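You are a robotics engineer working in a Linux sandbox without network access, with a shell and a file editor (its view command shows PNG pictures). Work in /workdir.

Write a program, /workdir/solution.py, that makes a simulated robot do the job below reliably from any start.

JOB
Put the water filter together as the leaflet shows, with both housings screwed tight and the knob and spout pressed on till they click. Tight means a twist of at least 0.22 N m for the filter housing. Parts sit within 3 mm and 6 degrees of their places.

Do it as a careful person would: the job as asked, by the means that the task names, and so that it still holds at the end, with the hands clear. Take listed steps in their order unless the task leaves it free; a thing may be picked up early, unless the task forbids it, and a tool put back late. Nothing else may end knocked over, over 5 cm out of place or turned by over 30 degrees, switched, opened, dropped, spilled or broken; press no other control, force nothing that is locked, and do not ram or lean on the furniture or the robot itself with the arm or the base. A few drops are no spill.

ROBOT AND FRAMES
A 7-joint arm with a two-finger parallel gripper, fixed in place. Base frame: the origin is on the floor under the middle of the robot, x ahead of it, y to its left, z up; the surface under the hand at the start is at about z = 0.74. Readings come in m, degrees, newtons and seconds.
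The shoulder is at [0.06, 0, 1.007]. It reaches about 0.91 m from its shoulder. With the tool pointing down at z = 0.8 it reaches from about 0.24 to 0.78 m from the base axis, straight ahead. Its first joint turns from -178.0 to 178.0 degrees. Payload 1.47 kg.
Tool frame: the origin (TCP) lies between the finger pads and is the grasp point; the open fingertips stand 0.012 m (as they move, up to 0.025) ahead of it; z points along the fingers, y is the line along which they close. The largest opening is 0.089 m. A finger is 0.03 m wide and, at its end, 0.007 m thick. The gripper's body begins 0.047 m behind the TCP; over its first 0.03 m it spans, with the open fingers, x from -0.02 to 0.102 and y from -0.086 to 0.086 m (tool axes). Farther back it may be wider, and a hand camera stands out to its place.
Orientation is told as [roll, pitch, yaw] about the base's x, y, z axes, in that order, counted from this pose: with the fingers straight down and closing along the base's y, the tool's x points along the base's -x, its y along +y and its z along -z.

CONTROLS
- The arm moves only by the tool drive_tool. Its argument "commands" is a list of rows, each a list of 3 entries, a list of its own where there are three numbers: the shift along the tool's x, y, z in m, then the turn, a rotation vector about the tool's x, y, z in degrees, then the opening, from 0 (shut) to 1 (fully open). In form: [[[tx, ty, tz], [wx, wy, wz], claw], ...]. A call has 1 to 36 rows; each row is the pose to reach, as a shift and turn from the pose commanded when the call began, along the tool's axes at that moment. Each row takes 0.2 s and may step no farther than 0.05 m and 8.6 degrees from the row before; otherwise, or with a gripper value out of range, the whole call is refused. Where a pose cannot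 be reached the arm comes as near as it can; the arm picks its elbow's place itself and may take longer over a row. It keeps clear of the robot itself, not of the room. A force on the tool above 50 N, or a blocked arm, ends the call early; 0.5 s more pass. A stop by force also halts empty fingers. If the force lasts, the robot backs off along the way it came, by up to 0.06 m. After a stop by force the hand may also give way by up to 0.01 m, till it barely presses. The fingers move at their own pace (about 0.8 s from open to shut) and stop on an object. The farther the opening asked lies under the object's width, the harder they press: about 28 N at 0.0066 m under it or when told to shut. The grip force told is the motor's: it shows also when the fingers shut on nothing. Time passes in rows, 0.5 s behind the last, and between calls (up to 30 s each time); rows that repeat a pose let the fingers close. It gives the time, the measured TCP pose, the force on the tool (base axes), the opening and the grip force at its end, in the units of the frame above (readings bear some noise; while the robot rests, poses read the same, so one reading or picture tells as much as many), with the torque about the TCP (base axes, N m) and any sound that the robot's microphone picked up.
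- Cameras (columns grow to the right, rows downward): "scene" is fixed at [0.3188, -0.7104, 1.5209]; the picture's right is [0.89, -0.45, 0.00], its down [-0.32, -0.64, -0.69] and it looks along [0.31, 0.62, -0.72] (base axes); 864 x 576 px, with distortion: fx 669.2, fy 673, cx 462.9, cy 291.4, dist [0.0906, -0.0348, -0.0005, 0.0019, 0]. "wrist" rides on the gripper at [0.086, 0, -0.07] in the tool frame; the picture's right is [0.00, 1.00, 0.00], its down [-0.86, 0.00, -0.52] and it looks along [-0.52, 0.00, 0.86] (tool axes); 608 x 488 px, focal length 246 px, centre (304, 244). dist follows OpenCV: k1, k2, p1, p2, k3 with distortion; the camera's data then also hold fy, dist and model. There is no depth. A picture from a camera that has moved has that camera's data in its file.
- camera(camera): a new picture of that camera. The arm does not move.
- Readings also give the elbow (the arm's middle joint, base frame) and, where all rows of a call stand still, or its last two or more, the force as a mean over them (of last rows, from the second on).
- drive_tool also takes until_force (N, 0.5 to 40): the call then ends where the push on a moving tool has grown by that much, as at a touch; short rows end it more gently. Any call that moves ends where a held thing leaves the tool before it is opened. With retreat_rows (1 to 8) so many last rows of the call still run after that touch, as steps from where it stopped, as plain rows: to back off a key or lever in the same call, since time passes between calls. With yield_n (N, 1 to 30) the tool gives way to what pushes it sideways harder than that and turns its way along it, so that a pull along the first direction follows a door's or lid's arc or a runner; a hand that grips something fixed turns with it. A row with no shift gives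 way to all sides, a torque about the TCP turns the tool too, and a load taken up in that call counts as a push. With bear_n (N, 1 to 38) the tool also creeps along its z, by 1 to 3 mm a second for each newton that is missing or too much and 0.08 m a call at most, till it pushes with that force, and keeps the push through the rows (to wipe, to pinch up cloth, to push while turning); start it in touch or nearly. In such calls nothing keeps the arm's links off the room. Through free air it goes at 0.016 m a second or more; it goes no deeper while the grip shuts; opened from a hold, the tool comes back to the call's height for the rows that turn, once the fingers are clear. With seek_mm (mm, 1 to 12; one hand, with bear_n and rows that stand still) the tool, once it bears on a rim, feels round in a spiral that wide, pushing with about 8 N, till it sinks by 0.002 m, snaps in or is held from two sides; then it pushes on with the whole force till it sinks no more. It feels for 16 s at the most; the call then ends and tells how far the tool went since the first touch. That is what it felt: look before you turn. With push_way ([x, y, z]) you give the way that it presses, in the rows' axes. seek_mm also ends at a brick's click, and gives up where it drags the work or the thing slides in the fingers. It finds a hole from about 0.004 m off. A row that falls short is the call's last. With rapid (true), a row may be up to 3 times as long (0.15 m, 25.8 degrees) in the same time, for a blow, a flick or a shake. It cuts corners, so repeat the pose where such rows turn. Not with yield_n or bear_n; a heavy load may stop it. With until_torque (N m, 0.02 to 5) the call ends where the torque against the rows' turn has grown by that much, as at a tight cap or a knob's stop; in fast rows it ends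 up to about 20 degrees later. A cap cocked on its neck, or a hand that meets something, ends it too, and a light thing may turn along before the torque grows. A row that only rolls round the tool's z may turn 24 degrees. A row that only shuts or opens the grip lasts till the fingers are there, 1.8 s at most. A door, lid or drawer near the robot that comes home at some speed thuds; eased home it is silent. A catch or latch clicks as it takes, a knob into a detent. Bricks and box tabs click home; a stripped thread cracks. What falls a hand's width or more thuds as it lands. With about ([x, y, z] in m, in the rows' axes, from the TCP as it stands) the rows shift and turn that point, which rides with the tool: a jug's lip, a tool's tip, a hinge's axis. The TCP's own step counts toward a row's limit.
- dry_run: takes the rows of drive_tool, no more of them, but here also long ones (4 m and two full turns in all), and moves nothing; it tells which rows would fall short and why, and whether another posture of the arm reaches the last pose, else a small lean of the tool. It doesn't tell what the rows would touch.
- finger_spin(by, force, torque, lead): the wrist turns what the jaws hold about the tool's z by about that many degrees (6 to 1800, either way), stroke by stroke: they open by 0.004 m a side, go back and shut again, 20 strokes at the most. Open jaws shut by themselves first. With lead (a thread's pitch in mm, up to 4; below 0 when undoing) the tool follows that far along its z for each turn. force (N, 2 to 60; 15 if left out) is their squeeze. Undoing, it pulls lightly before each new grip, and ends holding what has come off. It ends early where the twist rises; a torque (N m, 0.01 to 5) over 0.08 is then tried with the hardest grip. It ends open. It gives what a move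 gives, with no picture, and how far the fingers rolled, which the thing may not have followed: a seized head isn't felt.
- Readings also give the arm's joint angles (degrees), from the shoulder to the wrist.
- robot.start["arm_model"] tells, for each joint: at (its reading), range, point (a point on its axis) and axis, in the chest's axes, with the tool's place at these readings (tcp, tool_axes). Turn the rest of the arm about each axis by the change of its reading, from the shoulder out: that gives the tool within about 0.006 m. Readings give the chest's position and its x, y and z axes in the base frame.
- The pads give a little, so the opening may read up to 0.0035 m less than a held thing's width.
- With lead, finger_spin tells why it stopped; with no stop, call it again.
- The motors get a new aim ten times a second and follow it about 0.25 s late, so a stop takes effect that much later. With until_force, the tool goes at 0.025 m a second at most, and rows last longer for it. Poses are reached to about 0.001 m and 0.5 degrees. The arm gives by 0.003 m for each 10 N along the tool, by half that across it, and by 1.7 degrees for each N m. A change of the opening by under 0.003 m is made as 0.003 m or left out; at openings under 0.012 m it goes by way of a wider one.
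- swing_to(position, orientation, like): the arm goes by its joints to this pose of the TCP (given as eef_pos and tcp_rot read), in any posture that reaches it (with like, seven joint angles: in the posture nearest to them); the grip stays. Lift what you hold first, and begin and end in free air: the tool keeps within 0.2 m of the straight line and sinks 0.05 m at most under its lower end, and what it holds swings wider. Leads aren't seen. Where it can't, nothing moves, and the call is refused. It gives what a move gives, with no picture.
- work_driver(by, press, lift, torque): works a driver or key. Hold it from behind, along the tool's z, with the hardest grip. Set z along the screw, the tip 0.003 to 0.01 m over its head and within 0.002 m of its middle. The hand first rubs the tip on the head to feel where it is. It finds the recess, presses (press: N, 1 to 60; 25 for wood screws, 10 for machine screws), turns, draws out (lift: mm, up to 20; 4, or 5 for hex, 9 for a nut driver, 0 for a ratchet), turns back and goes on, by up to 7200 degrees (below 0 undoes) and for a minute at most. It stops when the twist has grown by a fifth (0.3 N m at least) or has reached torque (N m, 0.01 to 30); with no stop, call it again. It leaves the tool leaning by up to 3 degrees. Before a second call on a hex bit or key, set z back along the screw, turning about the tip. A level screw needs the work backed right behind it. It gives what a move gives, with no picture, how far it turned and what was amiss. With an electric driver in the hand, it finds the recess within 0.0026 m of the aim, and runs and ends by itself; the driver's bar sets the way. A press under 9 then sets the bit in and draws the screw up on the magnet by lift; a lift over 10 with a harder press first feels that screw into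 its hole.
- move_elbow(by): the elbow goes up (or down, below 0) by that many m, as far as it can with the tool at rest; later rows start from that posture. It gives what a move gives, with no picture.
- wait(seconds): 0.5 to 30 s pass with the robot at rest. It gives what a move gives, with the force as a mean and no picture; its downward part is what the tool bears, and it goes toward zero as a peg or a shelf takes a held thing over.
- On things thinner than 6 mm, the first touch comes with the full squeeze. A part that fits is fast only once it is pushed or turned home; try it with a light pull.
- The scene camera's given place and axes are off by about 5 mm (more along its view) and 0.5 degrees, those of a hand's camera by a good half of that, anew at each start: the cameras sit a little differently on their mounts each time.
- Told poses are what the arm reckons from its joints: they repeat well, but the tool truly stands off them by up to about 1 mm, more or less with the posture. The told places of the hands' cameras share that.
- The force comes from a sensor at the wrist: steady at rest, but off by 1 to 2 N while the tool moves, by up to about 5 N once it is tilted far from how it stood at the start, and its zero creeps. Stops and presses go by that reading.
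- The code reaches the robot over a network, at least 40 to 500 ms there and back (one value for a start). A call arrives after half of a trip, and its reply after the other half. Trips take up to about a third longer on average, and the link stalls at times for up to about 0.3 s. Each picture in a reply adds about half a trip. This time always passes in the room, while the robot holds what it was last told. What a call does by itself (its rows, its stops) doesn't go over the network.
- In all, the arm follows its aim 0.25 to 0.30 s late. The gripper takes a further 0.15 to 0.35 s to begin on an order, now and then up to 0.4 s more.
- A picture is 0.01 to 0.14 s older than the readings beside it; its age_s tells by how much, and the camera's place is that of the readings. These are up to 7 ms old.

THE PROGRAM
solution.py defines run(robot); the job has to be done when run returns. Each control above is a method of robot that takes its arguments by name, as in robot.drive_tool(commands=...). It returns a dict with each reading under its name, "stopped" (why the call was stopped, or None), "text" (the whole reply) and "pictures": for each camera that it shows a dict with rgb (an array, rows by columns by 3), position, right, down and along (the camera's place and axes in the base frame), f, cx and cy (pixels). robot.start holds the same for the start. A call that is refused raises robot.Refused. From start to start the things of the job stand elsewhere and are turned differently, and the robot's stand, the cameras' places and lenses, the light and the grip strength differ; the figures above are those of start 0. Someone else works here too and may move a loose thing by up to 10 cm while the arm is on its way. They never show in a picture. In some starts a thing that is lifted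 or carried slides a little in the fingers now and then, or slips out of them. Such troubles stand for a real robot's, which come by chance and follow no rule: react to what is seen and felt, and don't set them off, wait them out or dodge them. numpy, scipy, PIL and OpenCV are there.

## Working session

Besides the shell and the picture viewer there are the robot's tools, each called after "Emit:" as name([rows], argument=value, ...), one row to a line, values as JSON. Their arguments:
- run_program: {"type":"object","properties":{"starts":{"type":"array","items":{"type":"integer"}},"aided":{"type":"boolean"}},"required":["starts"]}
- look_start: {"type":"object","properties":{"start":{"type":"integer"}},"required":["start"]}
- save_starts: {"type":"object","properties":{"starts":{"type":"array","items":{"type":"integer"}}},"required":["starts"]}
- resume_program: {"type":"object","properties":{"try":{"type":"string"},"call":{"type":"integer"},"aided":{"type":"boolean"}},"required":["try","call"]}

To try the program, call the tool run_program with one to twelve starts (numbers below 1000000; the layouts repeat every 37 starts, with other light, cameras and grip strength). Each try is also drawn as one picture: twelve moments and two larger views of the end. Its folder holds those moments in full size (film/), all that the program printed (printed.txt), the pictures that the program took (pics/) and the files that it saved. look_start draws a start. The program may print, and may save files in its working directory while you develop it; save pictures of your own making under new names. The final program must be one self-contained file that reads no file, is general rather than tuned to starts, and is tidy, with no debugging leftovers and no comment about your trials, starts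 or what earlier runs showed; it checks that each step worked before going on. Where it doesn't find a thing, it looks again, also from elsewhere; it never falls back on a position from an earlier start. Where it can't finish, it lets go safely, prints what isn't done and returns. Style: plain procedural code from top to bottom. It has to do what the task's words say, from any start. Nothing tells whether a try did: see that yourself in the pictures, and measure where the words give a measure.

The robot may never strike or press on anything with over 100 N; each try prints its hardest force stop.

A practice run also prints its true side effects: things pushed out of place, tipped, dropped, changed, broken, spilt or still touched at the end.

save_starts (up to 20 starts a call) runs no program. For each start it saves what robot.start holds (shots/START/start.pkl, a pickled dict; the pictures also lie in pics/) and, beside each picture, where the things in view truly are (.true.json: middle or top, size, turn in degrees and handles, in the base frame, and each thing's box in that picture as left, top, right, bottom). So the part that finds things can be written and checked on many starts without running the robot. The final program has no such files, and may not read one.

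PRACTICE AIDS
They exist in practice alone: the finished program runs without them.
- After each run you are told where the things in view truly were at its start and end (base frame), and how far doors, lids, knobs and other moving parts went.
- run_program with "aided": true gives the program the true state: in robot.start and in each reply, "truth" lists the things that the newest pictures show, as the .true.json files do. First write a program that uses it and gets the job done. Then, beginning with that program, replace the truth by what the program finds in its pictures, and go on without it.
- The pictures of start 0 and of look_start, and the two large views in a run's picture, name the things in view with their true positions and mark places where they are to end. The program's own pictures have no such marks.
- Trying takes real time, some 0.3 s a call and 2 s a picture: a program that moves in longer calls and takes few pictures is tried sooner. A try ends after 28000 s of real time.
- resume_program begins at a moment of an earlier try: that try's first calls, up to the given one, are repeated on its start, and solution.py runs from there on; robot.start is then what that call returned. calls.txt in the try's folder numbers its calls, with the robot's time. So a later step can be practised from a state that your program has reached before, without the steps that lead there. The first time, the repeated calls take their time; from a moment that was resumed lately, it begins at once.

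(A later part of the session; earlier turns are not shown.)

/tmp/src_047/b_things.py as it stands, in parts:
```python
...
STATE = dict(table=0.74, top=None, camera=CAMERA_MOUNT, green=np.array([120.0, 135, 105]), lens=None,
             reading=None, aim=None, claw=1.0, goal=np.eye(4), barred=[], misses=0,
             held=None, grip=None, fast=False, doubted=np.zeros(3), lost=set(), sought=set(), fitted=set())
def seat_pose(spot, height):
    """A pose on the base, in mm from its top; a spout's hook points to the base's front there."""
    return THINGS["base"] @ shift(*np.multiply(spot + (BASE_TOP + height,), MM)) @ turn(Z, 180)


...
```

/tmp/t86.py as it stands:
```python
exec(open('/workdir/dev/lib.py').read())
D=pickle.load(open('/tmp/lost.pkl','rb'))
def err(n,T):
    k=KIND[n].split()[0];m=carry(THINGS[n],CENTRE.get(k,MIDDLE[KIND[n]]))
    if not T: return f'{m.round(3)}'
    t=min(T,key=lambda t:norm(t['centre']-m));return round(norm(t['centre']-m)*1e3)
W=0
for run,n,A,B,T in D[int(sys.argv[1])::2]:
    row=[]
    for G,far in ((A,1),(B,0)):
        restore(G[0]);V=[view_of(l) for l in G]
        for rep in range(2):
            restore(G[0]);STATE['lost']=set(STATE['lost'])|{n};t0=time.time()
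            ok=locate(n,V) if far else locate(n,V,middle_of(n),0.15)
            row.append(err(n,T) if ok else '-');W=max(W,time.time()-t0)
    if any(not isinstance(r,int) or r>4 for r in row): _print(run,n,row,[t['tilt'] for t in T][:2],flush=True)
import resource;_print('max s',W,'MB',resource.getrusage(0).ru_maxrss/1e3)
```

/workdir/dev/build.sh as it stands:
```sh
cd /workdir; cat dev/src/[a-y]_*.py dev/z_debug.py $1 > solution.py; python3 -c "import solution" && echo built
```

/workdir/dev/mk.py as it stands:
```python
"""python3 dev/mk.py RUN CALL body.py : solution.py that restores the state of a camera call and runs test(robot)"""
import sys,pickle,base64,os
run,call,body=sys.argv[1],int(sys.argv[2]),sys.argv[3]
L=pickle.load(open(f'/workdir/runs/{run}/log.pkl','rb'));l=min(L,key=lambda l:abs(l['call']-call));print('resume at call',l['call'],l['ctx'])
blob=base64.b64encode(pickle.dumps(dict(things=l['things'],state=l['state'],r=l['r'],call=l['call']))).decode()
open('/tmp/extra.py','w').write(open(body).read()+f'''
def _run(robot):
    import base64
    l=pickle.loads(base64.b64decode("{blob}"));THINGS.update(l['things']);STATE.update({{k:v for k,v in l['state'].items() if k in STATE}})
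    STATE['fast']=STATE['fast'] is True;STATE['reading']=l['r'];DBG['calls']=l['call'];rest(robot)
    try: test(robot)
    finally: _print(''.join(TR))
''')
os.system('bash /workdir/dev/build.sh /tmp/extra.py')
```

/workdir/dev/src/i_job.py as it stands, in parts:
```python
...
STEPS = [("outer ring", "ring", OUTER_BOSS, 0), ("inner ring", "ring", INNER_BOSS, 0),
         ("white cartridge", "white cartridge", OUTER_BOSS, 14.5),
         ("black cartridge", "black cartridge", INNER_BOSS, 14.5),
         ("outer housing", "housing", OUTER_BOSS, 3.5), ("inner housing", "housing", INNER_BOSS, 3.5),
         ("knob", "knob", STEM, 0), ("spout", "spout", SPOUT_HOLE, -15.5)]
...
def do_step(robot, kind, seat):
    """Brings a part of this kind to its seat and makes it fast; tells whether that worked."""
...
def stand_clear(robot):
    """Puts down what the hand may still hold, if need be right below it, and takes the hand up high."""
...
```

```bash
cd /workdir; cat dev/lib.py; cat dev/tr.sh; bash dev/tr.sh 047_start15 625 648 220
```

```text
import sys,glob,os
OFFLINE=True
for _f in sorted(glob.glob('/workdir/dev/src/[a-y]_*.py'))+['/workdir/dev/z_debug.py']: exec(compile(open(_f).read(),_f,'exec'))
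def tool_of(r): return frame(Rotation.from_euler('xyz',r['tcp_rot'],degrees=True).as_matrix()@TOOL_DOWN,r['eef_pos'])
def load_log(run):
    L=pickle.load(open(f'/workdir/runs/{run}/log.pkl','rb'))
    F=sorted((f for f in glob.glob(f'/workdir/runs/{run}/pics/*_wrist.png') if '/000_' not in f),key=lambda f:int(os.path.basename(f).split('_')[0]))
    for l,f in zip(L,F[-len(L):]): l['file']=f;l['n']=int(os.path.basename(f).split('_')[0])
    for l in L: l['ctx']=l.get('ctx') or ('',)
    return L
def rgb_of(l): return cv2.imread(l['file'])[...,::-1].copy()
def view_of(l):
    rgb=rgb_of(l);return dict(make_view(dict(l['pic'],rgb=rgb),tool_of(l['r']),max(0,l['r']['width'])),rgb=rgb)
def restore(l):
    THINGS.clear();THINGS.update({k:v.copy() for k,v in l['things'].items()});STATE.update(l['state']);STATE['lost']=set(STATE['lost']);STATE['reading']=l['r'];DBG['truth']=l['truth']
def at_call(L,c): return min(L,key=lambda l:abs(l['call']-c))
def overlay(view,name,pose,size=300,half=None):
    cam=view['tool']@STATE['camera'];so=place(SHAPES[KIND[name]],pose);P,_=edges_of(so,cam[:3,3]);P=P[~hidden(so+view['hand']+obstacles(name),cam[:3,3],P)]
    uv=project(view,P) if len(P) else project(view,pose[None,:3,3]);uc=np.clip(uv,0,[608,488]);c=(uc.min(0)+uc.max(0))/2;h=half or min(304,max(np.ptp(uc,axis=0).max()/2+10,25));s=size/2/h
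    a=cv2.warpAffine(view['rgb'],np.array([[s,0,size/2-s*c[0]],[0,s,size/2-s*c[1]]]),(size,size),flags=cv2.INTER_CUBIC)
    for u in (uv-c)*s+size/2: cv2.circle(a,tuple(np.rint(u*16).clip(-1e6,1e6).astype(int).tolist()),14,(255,0,255),-1,cv2.LINE_AA,4)
    return a
def sheet(ims,cols=6,f='/tmp/a.png'):
    ims=list(ims)
    while len(ims)%cols and len(ims)>cols: ims.append(ims[0]*0)
    cv2.imwrite(f,np.vstack([np.hstack(ims[i:i+cols]) for i in range(0,len(ims),cols)])[...,::-1])
# usage: tr.sh run from to
awk -F'[][]' -v a=${2:-0} -v b=${3:-99999} '$2>=a && $2<=b' /workdir/runs/$1/trace.txt | cut -c1-${4:-165} | sed 's/  */ /g; s/drive_tool stopped in row/row/; s/: dF was ask[e]* / /' | uniq -f1
[631] picked met 0.68 w 0.0289 dz -0.1
[633] hold met 0.64/0.67 w 0.0289 d [-1.8 0. 1.7 -0. -0. -0. ] err [-0.9 -1.6 0.4] true tilt 90 yaw 135.0
[633] place seat=True 0s tilt 70 yz 0.00 xz 0.94 spare 0.150
[634] corrective swing [ 71. 43. -81. -22. -70. -53. 87.]
[634] REFUSED swing_to it found no way there; nothing moved [ 98. 44. -81. 125. -132. -32. 9.] [ 27. 0. -0. 148. -61. 22. -78.]
[635] swing_to the force on the tool passed its limit at 53 N (the readings are from z=0.771 F=[0.6, -1.9, 0.6] w=0.0291
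[635] !! trying again: the force on the tool passed its limit at 53 N (the readings are from after the stop); the commanded pose is now the measured one
[639] hold met 0.36/0.61 w 0.0291 d [-2.2 0. -3.3 0. 0. 0. ] TAKEN [-2.2 0. -3.3 0. 0. 0. ] err [-1.3 -0.6 1.8] true tilt 90 yaw 74.0
[639] place seat=True 0s tilt 70 yz 0.00 xz 0.94 spare 0.268
[640] corrective swing [ 47. 13. -49. -4. -8. -14. 15.]
[642] corrective swing [ 117. 1. -133. -19. -76. -54. 93.]
[642] REFUSED swing_to it found no way there; nothing moved [ 30. 33. -56. 133. -86. -57. 1.] [-87. 32. 77. 152. -10. -3. -92.]
[643] swing_to the force on the tool passed its limit at 67 N (the readings are from z=0.7745 F=[-1.6, -2.0, 4.4] w=0.0291
[643] !! trying again: the force on the tool passed its limit at 67 N (the readings are from after the stop); the commanded pose is now the measured one
[647] hold met 0.47/0.60 w 0.0291 d [-1.2 -0. 2.1 0. 0. 0. ] TAKEN [-1.2 -0. 2.1 0. 0. 0. ] err [ 0.7 -0.9 -2.8] true tilt 41 yaw -107.0
[647] place seat=True 0s tilt 70 yz 0.00 xz 0.94 spare 0.305
[648] corrective swing [-25. -4. 26. 2. 3. 8. -10.]
```

```bash
cd /workdir; cat > /tmp/b.py <<'EOF'
def test(robot):
    STATE['claw']=0
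    for s in STEPS[6:]: do_step(robot,s[1],seat_pose(*s[2:]))
    stand_clear(robot)
EOF
python3 dev/mk.py 047_start15 633 /tmp/b.py; sed -n 628,636p runs/047_start15/calls.txt | cut -c1-150
```

```text
built
resume at call 633 ('check_hold',)
628 1259.9 s drive_tool
629 1263.2 s drive_tool
630 1265.0 s drive_tool
631 1267.2 s drive_tool
632 1268.3 s wait
633 1268.5 s camera
634 1272.6 s drive_tool
635 1274.3 s swing_to
636 1275.5 s wait
```

Emit:
resume_program(try="047_start15", call=633, aided=true)

```text
start 15: the program ran to its end; ended at 1625 s after 230 calls; force stops 0; side effects: none; picture: runs/048_start15/film.png
truly, at the start (base frame, m): sealing ring middle [0.59, -0.145, 0.754], turned -90.0 degrees; white filter cartridge middle [0.567, 0.293, 0.787], turned 157.0 degrees; sealing ring middle [0.59, -0.235, 0.754], turned -90.0 degrees; black filter cartridge middle [0.451, 0.266, 0.787], turned 61.0 degrees; filter housing middle [0.74, 0.035, 0.768], turned 160.0 degrees; filter housing middle [0.744, 0.196, 0.768], turned 69.0 degrees; spout middle [0.807, -0.085, 0.751], turned -39.0 degrees; tap knob middle [0.468, -0.096, 0.751], turned 96.0 degrees
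truly, at the end (base frame, m): sealing ring middle [0.64, 0.193, 0.77], turned -103.0 degrees; white filter cartridge middle [0.64, 0.193, 0.83], turned -23.0 degrees; sealing ring middle [0.64, 0.105, 0.77], turned -83.0 degrees; black filter cartridge middle [0.64, 0.104, 0.83], turned 16.0 degrees; filter housing middle [0.64, 0.104, 0.839], turned 37.0 degrees; filter housing middle [0.64, 0.192, 0.839], turned 65.0 degrees; spout middle [0.637, 0.034, 0.831], turned -90.0 degrees; tap knob middle [0.622, -0.01, 0.779], turned -90.0 degrees
  drive_tool stopped in row 10: dF was ask  z=0.839 F=[-0.4, 0.3, -0.5] w=0.0088
[737]     drive_tool stopped in row 9: dF was aske  z=0.8392 F=[-0.4, 0.4, -0.2] w=0.0088
[741]     drive_tool stopped in row 9: dF was aske  z=0.8391 F=[-0.3, 0.0, 0.0] w=0.0088
[745]     drive_tool stopped in row 9: dF was aske  z=0.8392 F=[-0.5, 0.0, -0.3] w=0.0088
[749]     drive_tool stopped in row 9: dF was aske  z=0.8391 F=[-0.3, 0.2, -0.3] w=0.0088
[753]     drive_tool stopped in row 9: dF was aske  z=0.8392 F=[-0.3, 0.1, -0.2] w=0.0088
[757]     drive_tool stopped in row 10: dF was ask  z=0.8392 F=[-0.4, 0.2, -0.6] w=0.0088
[761]     drive_tool stopped in row 10: dF was ask  z=0.839 F=[-0.2, 0.3, -0.4] w=0.0088
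[765]     drive_tool stopped in row 10: dF was ask  z=0.8392 F=[-0.4, 0.0, -0.3] w=0.0088
[769]     drive_tool stopped in row 10: dF was ask  z=0.8391 F=[-0.4, 0.3, -0.3] w=0.0088
[773]     drive_tool stopped in row 9: dF was aske  z=0.8391 F=[-0.6, 0.4, -0.4] w=0.0088
[777]     drive_tool stopped in row 10: dF was ask  z=0.8393 F=[-0.7, 0.3, -0.4] w=0.0088
[781]     drive_tool stopped in row 9: dF was aske  z=0.8392 F=[-0.6, 0.1, -0.5] w=0.0088
[785]     drive_tool stopped in row 9: dF was aske  z=0.8391 F=[-0.6, 0.1, -0.5] w=0.0088
[789]     drive_tool stopped in row 9: dF was aske  z=0.8393 F=[-0.5, 0.1, -0.4] w=0.0088
[793]     drive_tool stopped in row 10: dF was ask  z=0.8391 F=[-0.5, 0.2, -0.4] w=0.0088
[797]     drive_tool stopped in row 9: dF was aske  z=0.8392 F=[-0.5, 0.1, -0.4] w=0.0088
[801]     drive_tool stopped in row 11: dF was ask  z=0.8373 F=[-0.6, 0.5, -1.4] w=0.0088
[802]     drive_tool stopped in row 16: dF was ask  z=0.8244 F=[-1.0, 0.4, -0.1] w=0.0088
[802] lowered True [ 0.9  3.5 -1.1] F [-1.0, 0.4, -0.1]
[815] inspect 4s spout at [0.6328 0.0404 0.8316] tilt 0.8 err [-0.8 -0.5 -0.2] true tilt 0 yaw -107.0
[815]   is_at True [0.3 1.3 0.8] -15.0
[834] inspect 3s spout at [0.6313 0.0338 0.8317] tilt 0.8 err [-0.2  0.1 -0.1] true tilt 0 yaw -90.0
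[834]   is_at True [0.5 1.3 0.8] 0.4
[842]     drive_tool stopped in row 12: dF was ask  z=0.9322 F=[-0.4, -0.6, -0.7] w=0.0
[847]     drive_tool  {'heard': 'snap'} z=0.9303 F=[-3.8, -0.8, 21.3] w=0.0
[850] press True [(20, [-3.0, -1.0, 17.0]), (24, [-4.0, -1.0, 22.0]), (10, [0.0, -1.0, 10.0]), (2, [1.0, -0.0, 2.0])]
[859] inspect 3s spout at [0.6313 0.0334 0.8316] tilt 0.7 err [-1.2 -0.3  0.9] true tilt 0 yaw -90.0
[859]   is_at True [0.4 1.3 0.7] 0.8
[859] ===== spout True t=1617

cpu 19 pics 18
```

```bash
cd /workdir; bash dev/tr.sh 048_start15 600 745 200 | head -60
```

```text
[636] hold met 0.65/0.66 w 0.0289 d [-0.6 0. 0.3 -0. 0. -0. ] err [-0.6 -1.5 0.6] true tilt 90 yaw 135.0
[636] place seat=True 0s tilt 70 yz 0.00 xz 0.94 spare 0.150
[637] corrective swing [ 14. 19. -8. -7. -10. -5. 17.]
[638] corrective swing [ 17. 14. -15. -9. -14. -11. 18.]
[639] corrective swing [ 15. 8. -20. -6. -14. -14. 16.]
[640] corrective swing [ 12. 2. -19. -2. -16. -13. 18.]
[641] corrective swing [ 28. -0. -33. 2. -14. -9. 16.]
[643] corrective swing [ 13. 1. -14. 0. 5. 1. -4.]
[644] corrective swing [ 12. 0. -13. -0. 5. 1. -3.]
[645] corrective swing [ 12. -0. -13. -1. 5. 1. -4.]
[649] hold met 0.48/0.63 w 0.0289 d [-2. 0.1 0.7 0. 0. 0. ] TAKEN [-2. 0.1 0.7 0. 0. 0. ] err [-0.3 -0.7 0.5] true tilt 2 yaw -90.0
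[652] row 30 z=0.7947 F=[-0.8, 0.1, 1.0] w=0.0289
[652] lowered True [0.1 0.1 0.1] F [-0.8, 0.1, 1.0]
[665] inspect 1s knob at [ 0.6214 -0.0099 0.7778] tilt 0.0 err [-0.6 0.1 -2.2] true tilt 0 yaw -90.0
[665] is_at True [ 0.3 -0. 0. ] 
[673] row 10 z=0.8156 F=[-0.2, -1.1, -0.7] w=0.0
[678] drive_tool {'heard': 'snap'} z=0.8142 F=[0.2, -0.1, 21.3] w=0.0
[681] press True [(20, [0.0, -0.0, 17.0]), (24, [0.0, -0.0, 21.0]), (10, [1.0, -1.0, 11.0]), (2, [0.0, -0.0, 2.0])]
[691] inspect 1s knob at [ 0.6213 -0.0101 0.7778] tilt 0.0 err [-0.7 -0.1 -0.2] true tilt 0 yaw -90.0
[691] is_at True [ 0.1 -0.1 0. ] 
[691] ===== knob True t=1360
[701] inspect 3s spout at [ 0.8125 -0.0832 0.7481] tilt 90.7 err [ 0.2 -0.4 -1.6] true tilt 91 yaw 8.0
[701] plan spout seat=True 1s cost 2.64 w 0.009/0.025 lean 90 tcp [-4.5958 17.1518 72.2 ] tilt 6 yz -0.11 xz -0.01 spare 0.017
[710] picked met 0.58 w 0.0088 dz -2.4
[712] hold met 0.44/0.49 w 0.0088 d [ 2. 0. -1.2 -0. -0. 0. ] err [-0.8 0.2 -1.1] true tilt 91 yaw 7.0
[712] place seat=True 0s tilt 90 yz 0.00 xz 1.00 spare 0.053
[713] corrective swing [-5. 1. 9. 1. -8. -1. 3.]
[714] corrective swing [-5. 1. 9. 0. -8. -2. 3.]
[716] corrective swing [ -7. 3. 14. 0. -11. -4. 4.]
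[718] corrective swing [-5. 2. 9. 1. -7. -4. 2.]
[721] hold met 0.40/0.59 w 0.0088 d [1. 0.1 3.2 0. 0. 0. ] TAKEN [1. 0.1 3.2 0. 0. 0. ] err [-0.7 3.4 0.2] true tilt 1 yaw -108.0
[725] row 15 z=0.8392 F=[-0.4, 0.4, -0.3] w=0.0088
[729] row 9 z=0.8391 F=[-0.4, 0.2, -0.1] w=0.0088
[733] row 10 z=0.839 F=[-0.4, 0.3, -0.5] w=0.0088
[737] row 9 z=0.8392 F=[-0.4, 0.4, -0.2] w=0.0088
[741] row 9 z=0.8391 F=[-0.3, 0.0, 0.0] w=0.0088
[745] row 9 z=0.8392 F=[-0.5, 0.0, -0.3] w=0.0088
```

```bash
cd /workdir; (python3 /tmp/t86.py 0 > /tmp/o0.txt 2>&1 &  python3 /tmp/t86.py 1 > /tmp/o1.txt 2>&1; wait); tail -n 40 /tmp/o0.txt /tmp/o1.txt | cut -c1-200
```

```text
==> /tmp/o0.txt <==
031_start25 second housing [3, 3, 5, 1] [90, 0]
036_start10 first housing ['-', '-', '-', '-'] [90, 0]
036_start29 second ring [6, 6, 1, 1] [180, 0]
037_start66 spout ['-', '-', '-', '-'] [0, 0]
043_start103 second ring ['[ 0.58  -0.107  0.758]', '[ 0.58  -0.107  0.758]', '[ 0.58  -0.108  0.758]', '[ 0.58  -0.108  0.758]'] []
max s 9.188345432281494 MB 348.296

==> /tmp/o1.txt <==
036_start18 white cartridge [3102, 3104, '-', '-'] [90, 90]
036_start34 second ring ['-', '-', 1, 1] [0, 0]
036_start36 first ring ['-', '-', '-', '-'] [0, 90]
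042_start61 spout [6, 2, 3, 3] [72, 72]
043_start100 second housing ['[0.684 0.333 0.768]', '[0.684 0.333 0.768]', '[0.683 0.332 0.768]', '[0.683 0.332 0.768]'] []
043_start106 white cartridge ['[0.592 0.092 0.829]', '[0.592 0.091 0.816]', '[0.594 0.104 0.83 ]', '[0.603 0.108 0.837]'] []
max s 7.376348972320557 MB 355.44
```

```bash
cd /workdir; grep -n "missed the first ring" runs/047_start26/trace.txt | head; bash dev/tr.sh 047_start26 30 330 200 | head -80
```

```text
14:[108] !! trying again: the fingers missed the first ring
18:[133] !! trying again: the fingers missed the first ring
26:[176] !! trying again: the fingers missed the first ring
30:[199] !! trying again: the fingers missed the first ring
[47] survey 43s missing [] base [ 0.6398 -0.0499 0.7391] -0.0
[57] inspect 2s first ring at [ 0.589 -0.2963 0.7533] tilt 0.2 err [ 0. -0.3 -0.7] true tilt 0 yaw -91.0
[57] plan first ring seat=True 0s cost 0.56 w 0.011/0.022 lean 0 tcp [ 0. 22.4 27.8465] tilt 0 yz -0.00 xz 0.00 spare 0.127
[66] row 8 z=0.777 F=[0.0, -0.1, 0.7] w=0.0219
[69] picked met 0.84 w 0.0109 dz -1.1
[71] hold met 0.81/0.83 w 0.0109 d [ 0.2 0.1 0.5 -0.1 -0.7 -0. ] err [ 0.6 0.7 -0.6] true tilt 0 yaw -91.0
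[71] place seat=True 0s tilt 0 yz -0.00 xz 0.01 spare 0.136
[72] row 5: the held thing left the tool; the commanded pose is z=0.8356 F=[-0.2, 0.1, 0.0] w=0.0
[72] !! trying again: stopped in row 5: the held thing left the tool; the commanded pose is now the measured one
[75] find_missing first ring ['first ring']
[98] inspect 6s first ring at [ 0.5635 -0.2446 0.7484] tilt 14.3 err [ 0.5 0.4 -0.6] true tilt 14 yaw -116.0
[98] plan first ring seat=True 0s cost 0.17 w 0.011/0.022 lean 0 tcp [ 0. 22.4 27.8465] tilt 14 yz 0.12 xz 0.21 spare 0.220
[106] row 5 z=0.7745 F=[-0.3, 0.2, 0.4] w=0.0216
[108] !! trying again: the fingers missed the first ring
[121] inspect 2s first ring at [ 0.5669 -0.2468 0.7488] tilt 14.1 err [-0.1 0.2 -0.2] true tilt 14 yaw -125.0
[121] plan first ring seat=True 0s cost 0.16 w 0.011/0.022 lean 0 tcp [ 0. 22.4 27.8465] tilt 14 yz 0.08 xz 0.23 spare 0.218
[131] row 6 z=0.7744 F=[0.0, 0.0, 0.5] w=0.0213
[133] !! trying again: the fingers missed the first ring
[146] inspect 2s first ring at [ 0.5666 -0.2486 0.7479] tilt 13.8 err [-0.4 0.4 -1.1] true tilt 14 yaw -126.0
[146] shove first ring
[153] row 13 z=0.7763 F=[-0.4, 0.2, 0.9] w=0.0
[153] !! trying again: the hand met something beside the first ring
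[166] inspect 2s first ring at [ 0.5666 -0.2487 0.7484] tilt 13.9 err [-0.4 0.3 -0.6] true tilt 14 yaw -126.0
[166] plan first ring seat=True 0s cost 0.19 w 0.011/0.022 lean 0 tcp [ 0. 22.4 27.8465] tilt 14 yz -0.15 xz 0.18 spare 0.189
[174] row 4 z=0.7765 F=[-0.1, 0.2, 0.4] w=0.0216
[176] !! trying again: the fingers missed the first ring
[189] inspect 2s first ring at [ 0.5672 -0.2501 0.7484] tilt 14.2 err [ 0.2 -0.1 -0.6] true tilt 14 yaw -123.0
[189] plan first ring seat=True 0s cost 0.20 w 0.011/0.022 lean 0 tcp [ 0. 22.4 27.8465] tilt 14 yz -0.08 xz 0.23 spare 0.188
[197] row 3 z=0.7749 F=[0.0, 0.3, 0.8] w=0.0224
[199] !! trying again: the fingers missed the first ring
[210] inspect 1s first ring at [ 0.5671 -0.2503 0.7486] tilt 13.9 err [ 0.1 -0.3 -0.4] true tilt 14 yaw -123.0
[210] shove first ring
[218] shoved
[229] inspect 2s first ring at [ 0.5402 -0.2313 0.7417] tilt 0.8 err [ 0.2 -0.3 -0.3] true tilt 0 yaw -120.0
[229] plan first ring seat=True 0s cost 0.50 w 0.011/0.022 lean 0 tcp [ 0. 22.4 27.8465] tilt 1 yz -0.00 xz 0.00 spare 0.202
[238] row 7 z=0.7651 F=[0.1, 0.2, 0.6] w=0.0219
[241] picked met 0.87 w 0.0109 dz -1.5
[243] hold met 0.80/0.84 w 0.0109 d [ 0.5 0.2 0.4 0.1 -0.7 -0. ] err [-0.1 0.7 -0.6] true tilt 0 yaw -120.0
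[243] place seat=True 0s tilt 1 yz 0.00 xz 0.01 spare 0.138
[247] !! trying again: (drop) first ring
[250] find_missing first ring ['first ring']
[270] inspect 6s first ring at [ 0.5389 -0.1662 0.7417] tilt 0.6 err [-0.1 -0.2 -0.3] true tilt 0 yaw -120.0
[270] plan first ring seat=True 0s cost 0.50 w 0.011/0.022 lean 0 tcp [ 0. 22.4 27.8465] tilt 1 yz 0.01 xz 0.00 spare 0.210
[278] row 8 z=0.7652 F=[-0.2, 0.3, 0.7] w=0.0224
[281] picked met 0.85 w 0.0109 dz -1.5
[283] hold met 0.80/0.80 w 0.0109 d [ 0.7 0.3 -0.5 0.1 -0. 0. ] err [-0.6 0. -1. ] true tilt 0 yaw -121.0
[283] place seat=True 0s tilt 0 yz -0.00 xz 0.00 spare 0.138
[286] hold met 0.81/0.81 w 0.0109 d [ 0.7 0.3 -0.4 0.1 -0.3 0. ] err [-0.9 -0.1 -1. ] true tilt 1 yaw -121.0
[289] row 26 z=0.8189 F=[-0.4, 0.3, 1.1] w=0.0109
[289] lowered True [ 0.5 0.2 -2. ] F [-0.4, 0.3, 1.1]
[299] inspect 2s first ring at [0.6401 0.0421 0.7691] tilt 0.0 err [ 0.1 0.1 -0.9] true tilt 0 yaw -135.0
[299] is_at True [ 0.2 -0. 0. ] 
[299] ===== ring True t=497
[309] inspect 2s second ring at [ 0.5903 -0.3849 0.7541] tilt 0.4 err [0.3 0.1 0.1] true tilt 0 yaw -90.0
[309] plan second ring seat=True 0s cost 0.53 w 0.011/0.022 lean 0 tcp [ 0. 22.4 27.8465] tilt 0 yz 0.00 xz 0.00 spare 0.059
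[318] row 11 z=0.777 F=[-0.1, 0.3, 0.9] w=0.0216
[321] picked met 0.86 w 0.01 dz -1.9
[323] hold met 0.73/0.76 w 0.01 d [-0.9 0.2 1. 0.5 0.2 0. ] err [-0.9 0.2 -0.8] true tilt 0 yaw -89.0
[323] place seat=True 0s tilt 0 yz 0.01 xz -0.00 spare 0.137
[327] !! trying again: (drop) second ring
[330] find_missing second ring ['second ring']
```

```bash
cd /workdir; cat dev/src/a_*.py dev/src/b_*.py
```

```text
"""Assembles the water filter: rings, cartridges, housings, knob and spout, in the leaflet's order.

Every thing is found with the wrist camera, every move is checked against a model of the table,
and every step is confirmed by a picture, a force or a sound before the next one begins.
Lengths are in metres and poses are 4 x 4 matrices in the base frame, unless said otherwise.
"""
import warnings

import cv2
import numpy as np
from scipy.ndimage import map_coordinates
from scipy.spatial.transform import Rotation

warnings.filterwarnings("ignore", message="Gimbal lock")
inv, norm = np.linalg.inv, np.linalg.norm
X, Y, Z = 0, 1, 2
MM = 0.001
UP = np.array([0.0, 0.0, 1.0])
RANDOM = np.random.default_rng(0)


# ---------------------------------------------------------------- poses

def rotation(axis, angle):
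    """Rotation matrices about a coordinate axis; the angles are in radians."""
    angle = np.asarray(angle, float)
    i, j = (axis + 1) % 3, (axis + 2) % 3
    matrix = np.zeros(angle.shape + (3, 3))
    matrix[..., axis, axis] = 1
    matrix[..., i, i] = matrix[..., j, j] = np.cos(angle)
    matrix[..., j, i] = np.sin(angle)
    matrix[..., i, j] = -matrix[..., j, i]
    return matrix


def frame(axes=np.eye(3), place=(0, 0, 0)):
    axes, place = np.asarray(axes, float), np.asarray(place, float)
    pose = np.zeros(np.broadcast_shapes(axes.shape[:-2], place.shape[:-1]) + (4, 4))
    pose[..., :3, :3], pose[..., :3, 3], pose[..., 3, 3] = axes, place, 1
    return pose


def shift(x=0.0, y=0.0, z=0.0):
    return frame(place=np.stack(np.broadcast_arrays(x, y, z), -1))


def turn(axis, degrees):
    return frame(rotation(axis, np.radians(degrees)))


def nudge(step, pivot):
    """The motion that shifts by step[:3] and turns by the rotation vector step[3:] about pivot."""
    step = np.asarray(step, float)
    axes = Rotation.from_rotvec(step[..., 3:]).as_matrix()
    return frame(axes, pivot + step[..., :3] - axes @ pivot)


def difference(pose, other, pivot):
    """The step for which nudge(step, pivot) takes other to pose."""
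    motion = pose @ inv(other)
    return np.r_[carry(motion, pivot) - pivot, Rotation.from_matrix(motion[:3, :3]).as_rotvec()]


def carry(pose, points):
    """Points, given in the frame of a pose or of each of many poses, in the outer frame."""
    moved = np.asarray(points, float) @ np.swapaxes(pose[..., :3, :3], -1, -2)
    return moved + (pose[..., :3, 3] if np.ndim(points) == 1 else pose[..., None, :3, 3])


def gap_between(pose, other, point=np.zeros(3)):
    """How far apart two poses are, as the shift of a point of theirs in mm and the turn in degrees."""
    step = difference(pose, other, carry(other, point))
    return norm(step[:3]) / MM, np.degrees(norm(step[3:]))


def unit(vector):
    return vector / (norm(vector, axis=-1, keepdims=True) + 1e-12)


def angle_between(a, b):
    return np.degrees(np.arccos(np.clip(np.sum(unit(a) * unit(b), -1), -1, 1)))


def heading(vector):
    return np.degrees(np.arctan2(vector[..., 1], vector[..., 0]))


def wrap(degrees):
    return (degrees + 180) % 360 - 180


def batches(items, size):
    return np.array_split(items, len(items) // size + 1)


def along(direction, place=(0, 0, 0)):
    """A pose whose z lies along direction and whose x is level."""
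    z = unit(np.asarray(direction, float))
    x = unit(np.cross(UP, z)) if abs(z[2]) < 0.9999 else np.array([1.0, 0, 0])
    return frame(np.c_[x, np.cross(z, x), z], place)


# ---------------------------------------------------------------- the arm

SHOULDER = np.array([0.06, 0.0, 1.007])
UPPER_ARM = np.array([0.0525, 0.0, 0.293])
FOREARM = np.array([-0.0775, 0.0, 0.3425])
WRIST_TO_TOOL = np.array([-0.076, 0.0, 0.2468])
# The part of each joint's range that is used: it keeps the elbow up and the arm in front of its stand.
JOINT_RANGE = np.radians([[-110, 110], [-45, 79], [-92, 92], [3, 153], [-169, 169], [-89, 172], [-169, 169]])
STRETCH = 0.647
JOINT_STIFFNESS = np.array([1500, 1500, 1000, 1000, 1000, 800, 800.0])
TOOL_DOWN = np.diag([-1.0, 1.0, -1.0])


def arm_chain(joints):
    """The elbow, the wrist and the tool pose for joint angles in radians."""
    q = np.moveaxis(joints, -1, 0)
    axes = rotation(Z, q[0]) @ rotation(Y, q[1]) @ rotation(Z, q[2])
    elbow = SHOULDER + axes @ UPPER_ARM
    axes = axes @ rotation(Y, q[3])
    wrist = elbow + axes @ FOREARM
    axes = axes @ rotation(Z, q[4]) @ rotation(Y, q[5])
    return elbow, wrist, frame(axes @ rotation(Z, q[6] + np.pi), wrist + axes @ WRIST_TO_TOOL)


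def spare_reach(tool):
    """How much farther the arm could stretch with the tool at these poses."""
    out = tool[..., :3, 3] - WRIST_TO_TOOL[2] * tool[..., :3, 2] - SHOULDER
    lengthwise = np.sum(out * tool[..., :3, 2], -1)
    across = np.sqrt(np.maximum(np.sum(out * out, -1) - lengthwise ** 2, 0))
    return STRETCH - np.hypot(lengthwise, across + WRIST_TO_TOOL[0])


def postures(tool):
    """All joint angles that reach a tool pose, for every second degree of the last joint."""
    q7 = np.radians(np.arange(-168, 169, 2.0))
    hand = tool[:3, :3] @ rotation(Z, -q7 - np.pi)
    wrist = tool[:3, 3] - hand @ WRIST_TO_TOOL - SHOULDER
    reach, a, b = norm(wrist, axis=-1), norm(UPPER_ARM), norm(FOREARM)
    q4 = np.arccos(np.clip((reach ** 2 - a * a - b * b) / (2 * a * b), -1, 1))
    q4 += np.arctan2(UPPER_ARM[0], UPPER_ARM[2]) - np.arctan2(FOREARM[0], FOREARM[2])
    in_forearm = rotation(Y, -q4) @ UPPER_ARM + FOREARM
    in_hand = np.einsum("nji,nj->ni", hand, wrist)
    sine = -in_hand[:, 1] / in_forearm[:, 0]
    possible = (reach < STRETCH) & (np.abs(sine) < 1)
    first = np.arcsin(np.clip(sine, -1, 1))
    found = []
    for q5 in (first, np.pi - first):
        q6 = np.arctan2(in_forearm[:, 0] * np.cos(q5), in_forearm[:, 2]) - np.arctan2(in_hand[:, 0], in_hand[:, 2])
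        upper = hand @ rotation(Y, -q6) @ rotation(Z, -q5) @ rotation(Y, -q4)
        q1, q3 = np.arctan2(upper[:, 1, 2], upper[:, 0, 2]), np.arctan2(upper[:, 2, 1], -upper[:, 2, 0])
        q2 = np.arccos(np.clip(upper[:, 2, 2], -1, 1))
        for shoulder in ((q1, q2, q3), (q1 + np.pi, -q2, q3 + np.pi)):
            q = (np.stack(shoulder + (q4, q5, q6, q7), -1) + np.pi) % (2 * np.pi) - np.pi
            found.append(q[possible & ((q > JOINT_RANGE[:, 0]) & (q < JOINT_RANGE[:, 1])).all(1)])
    return np.concatenate(found)


def compliance(joints):
    """How far the tool gives way (shift, turn) under a force and a torque at the TCP."""
    tool = arm_chain(joints)[2]
    moved = arm_chain(joints + 1e-6 * np.eye(7))[2]
    jacobian = np.array([difference(pose, tool, tool[:3, 3]) for pose in moved]).T / 1e-6
    give = jacobian @ np.diag(1 / JOINT_STIFFNESS) @ jacobian.T
    give[:3, :3] += tool[:3, :3] @ np.diag([0.15 * MM, 0.15 * MM, 0.3 * MM]) @ tool[:3, :3].T
    give[3:, 3:] += 0.02 * np.eye(3)
    return give


# ---------------------------------------------------------------- shapes (given in mm)

def box(middle, size, colour, tip=np.eye(4)):
    return dict(pose=shift(*np.multiply(middle, MM)) @ tip, half=np.multiply(size, MM / 2), bore=None, colour=colour)


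def rod(start, end, radius, colour, bore=0.0):
    start, end = np.multiply(start, MM), np.multiply(end, MM)
    half = np.array([radius * MM, radius * MM, norm(end - start) / 2])
    return dict(pose=along(end - start, (start + end) / 2), half=half, bore=bore * MM, colour=colour)


def post(x, y, low, high, radius, colour, bore=0.0):
    return rod((x, y, low), (x, y, high), radius, colour, bore)


OUTER_BOSS, INNER_BOSS, SPOUT_HOLE, STEM = (0, 92), (0, 4), (18, -66), (-18, -110)
BASE_TOP = 28
HOOK = [(0, 0, 50), (0, 0, 127), (3.2, 0, 139), (12, 0, 147.7), (24, 0, 150.9),
        (37.5, 0, 150.9), (44.5, 0, 149), (49.6, 0, 144), (51.5, 0, 137), (51.5, 0, 120)]
SHAPES = {
    "base": [box((0, 0, 13.65), (99.3, 279.1, 27.3), "white"),
             post(*OUTER_BOSS, 28, 40.5, 22, "white"), post(*OUTER_BOSS, 40.5, 62, 7, "white"),
             post(*INNER_BOSS, 28, 40.5, 22, "white"), post(*INNER_BOSS, 40.5, 62, 7, "white"),
             post(*SPOUT_HOLE, 27.3, 27.6, 6.6, "hole"), post(*STEM, 28, 42, 3, "metal"),
             box((0, 0, 2), (24, 320, 4), None)],
    "leaflet": [box((75, 0, 129), (297, 420, 3), "paper", turn(Y, -60)), box((95, 0, 2), (185, 420, 4), None)],
    "rack": [box((0, 0, 1.5), (59, 170, 3), "wood"),
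             box((13, 0, 7.5), (7.5, 130, 9), "wood"), box((-13, 0, 7.5), (7.5, 130, 9), "wood")],
    "block": [box((0, 0, 12), (40, 40, 24), "wood")],
    "ring": [post(0, 0, 0, 4, 28, "red", bore=22.35)],
    "white cartridge": [post(0, 0, 0, 95, 19, "white", bore=7.5)],
    "black cartridge": [post(0, 0, 0, 95, 19, "black", bore=7.5)],
    "housing": [post(0, 0, 0, 14, 28, "deep blue", bore=22.5), post(0, 0, 14, 110, 27, "blue", bore=22.5),
                post(0, 0, 110, 114, 28, "deep blue"), post(0, 0, 114, 134, 16.2, "deep blue")],
    "knob": [post(0, 0, 0, 20, 14.9, "teal")],
    "spout": [post(0, 0, 0, 15.5, 5.8, "black"), post(0, 0, 15.5, 50, 13.3, "metal")]
             + [rod(a, b, 4.2, "metal") for a, b in zip(HOOK, HOOK[1:])],
}
CAMERA_MOUNT = frame(np.c_[[0, 1, 0], [-0.8557, 0, -0.5174], [-0.5174, 0, 0.8557]], (0.086, 0, -0.07))
FULL_OPENING = 0.0889
BACK_OF_HAND = [box((0, 0, -113), (72, 100, 74), None), box((-45, 0, -95), (26, 34, 36), None),
                box((93, 0, -80), (32, 28, 32), None), rod((37, 0, -118), (88, 0, -85), 8, None),
                post(0, 0, -200, -150, 42, None), box((0, 0, -170), (36, 130, 36), None)]


def fingertip(opening):
    """How far the fingertips stand ahead of the TCP."""
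    return 0.012 + 0.055 * (np.sqrt(1 - ((opening / 2 - 0.009) / 0.055) ** 2) - 0.7644)


def hand_shape(opening):
    inner, tip = opening / MM / 2, fingertip(opening) / MM
    swung = np.arcsin((FULL_OPENING / MM / 2 - 9) / 55) - np.arcsin((inner - 9) / 55)
    knuckle = np.array([0, 35, -91]) + rotation(X, swung) @ [0, 42, 23]
    solids = [box((0, 0, -62), (50, 96, 30), None)]
    for side in (1, -1):
        solids += [box((0, side * (inner + 3.5), tip - 20), (30, 7, 40), None),
                   box((0, side * (inner + 9.5), tip - 24), (16, 6.5, 34), None),
                   box((0, side * (inner + 11), tip - 47), (27, 19, 15), None),
                   rod((0, side * (inner + 16), tip - 50), knuckle * [1, side, 1], 10, None),
                   rod((0, side * 35, -91), knuckle * [1, side, 1], 10, None),
                   rod((0, side * (inner + 9), tip - 50), (0, side * 20, -62), 11, None)]
    return solids


def place(solids, pose):
    return [dict(solid, pose=pose @ solid["pose"]) for solid in solids]


def balls(solids, grain, spacing):
    """Spheres that line the solids from within, as rows of x, y, z and radius."""
    rows = []
    for solid in solids:
        half, bore = solid["half"], solid["bore"]
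        radius = min(half.min(), grain, (half[0] - bore) / 2 if bore else 1)
        pitch = max(2 * radius, spacing)
        steps = [np.linspace(radius - h, h - radius, int(np.ceil(2 * (h - radius) / pitch - 1e-6)) + 1) for h in half]
        if bore is None:
            points = np.stack(np.meshgrid(*steps), -1).reshape(-1, 3)
        else:
            count = max(int(np.ceil(2 * np.pi * (half[0] - radius) / pitch)), 1)
            circle = rotation(Z, np.arange(count) * 2 * np.pi / count) @ [half[0] - radius, 0, 0]
            points = (circle[:, None] + steps[2][:, None] * UP).reshape(-1, 3)
        rows.append(np.c_[carry(solid["pose"], points), np.full(len(points), radius)])
    return np.vstack(rows)


def hand_balls(opening):
    corners = [(x, side * (opening / 2 + y), fingertip(opening), 0)
               for x in (-0.015, 0.015) for y in (0, 0.007) for side in (1, -1)]
    return np.vstack([balls(hand_shape(opening) + BACK_OF_HAND, 0.018, 0.011), corners])


def distance(solids, points, limit=0.06):
    """The signed distance from each point to the nearest solid, at most limit."""
    flat = np.asarray(points, np.float32).reshape(-1, 3)
    nearest = np.full(len(flat), limit, np.float32)
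    x, y, z = np.ascontiguousarray(flat.T)
    for solid in solids:
        axes, middle, half = solid["pose"][:3, :3], solid["pose"][:3, 3], solid["half"]
        low, high = middle - np.abs(axes) @ half - limit, middle + np.abs(axes) @ half + limit
        near = np.flatnonzero((z < high[2]) & (x > low[0]) & (x < high[0]) & (y > low[1]) & (y < high[1]))
        if len(near):
            a, b, c = np.abs(axes.T @ (flat[near] - middle).T)
            if solid["bore"] is None:
                gaps = np.array([a - half[0], b - half[1], c - half[2]])
            else:
                radial = np.hypot(a, b)
                gaps = np.array([np.maximum(radial - half[0], (solid["bore"] or -1) - radial), c - half[2]])
            signed = norm(np.maximum(gaps, 0), axis=0) + np.minimum(gaps.max(0), 0)
            nearest[near] = np.minimum(nearest[near], signed)
    return nearest.reshape(np.shape(points)[:-1])


# ---------------------------------------------------------------- what is known of the table

KIND = {"leaflet": "leaflet", "base": "base", "rack": "rack", "block": "block",
        "first housing": "housing", "second housing": "housing", "knob": "knob",
        "first ring": "ring", "second ring": "ring", "black cartridge": "black cartridge",
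        "white cartridge": "white cartridge", "spout": "spout"}
BALLS = {kind: balls([s for s in solids if s["colour"]], 0.015, 0.009) for kind, solids in SHAPES.items()}
MIDDLE = {kind: (b[:, :3].min(0) + b[:, :3].max(0)) / 2 for kind, b in BALLS.items()}
THINGS = {}
STATE = dict(table=0.74, top=None, camera=CAMERA_MOUNT, green=np.array([120.0, 135, 105]), lens=None,
             reading=None, aim=None, claw=1.0, goal=np.eye(4), barred=[], misses=0,
             held=None, grip=None, fast=False, doubted=np.zeros(3), lost=set(), sought=set(), fitted=set())


def seat_pose(spot, height):
    """A pose on the base, in mm from its top; a spout's hook points to the base's front there."""
    return THINGS["base"] @ shift(*np.multiply(spot + (BASE_TOP + height,), MM)) @ turn(Z, 180)


def middle_of(name):
    return carry(THINGS[name], MIDDLE[KIND[name]])


def points_of(name):
    return carry(THINGS[name], BALLS[KIND[name]][:, :3])


def solids_of(name):
    return place(SHAPES[KIND[name]], THINGS[name])


def obstacles(*but):
    return [solid for name in THINGS if name not in but for solid in solids_of(name)]


def clearance(spheres, poses, solids, limit=0.03):
    """The least gap between the spheres, carried to each pose, and the solids or the table."""
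    least = []
    for some in batches(poses.reshape(-1, 4, 4), 100000 // len(spheres)):
        points = carry(some, spheres[:, :3])
        gaps = np.minimum(distance(solids, points, limit + spheres[:, 3].max()), points[..., 2] - STATE["table"])
        least.append((gaps - spheres[:, 3]).min(-1))
    return np.minimum(np.concatenate(least), limit).reshape(poses.shape[:-2])


def on_table(points):
    """How far inside the table's edge the points lie."""
    inside = np.inf
    for corner, following in zip(STATE["top"], np.roll(STATE["top"], -1, 0)):
        inside = np.minimum(inside, (points[..., :2] - corner) @ (unit(following - corner)[::-1] * [-1, 1]))
    return inside


def end_over_end(kind):
    return nudge([0, 0, 0, np.pi, 0, 0], MIDDLE[kind])


def rest_poses(kind, slope=0):
    """The ways a thing can rest on a level top, with its middle over the origin; with slope, one end is propped up."""
    tips = [] if slope else [np.eye(4)]
    if kind in ("white cartridge", "black cartridge", "housing", "knob"):
        tips.append(turn(X, 90 - slope))
    if kind == "spout":
        tips = [turn(X, 93.6 - slope), turn(X, 93.6 - slope) @ turn(Z, 180)]
    poses, spheres = [], balls([solid for solid in SHAPES[kind] if solid["colour"]], 0.002, 0.005)
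    for tip in tips:
        x, y, _ = carry(tip, MIDDLE[kind])
        poses.append(shift(-x, -y, (spheres[:, 3] - carry(tip, spheres[:, :3])[:, 2]).max()) @ tip)
    return poses
```

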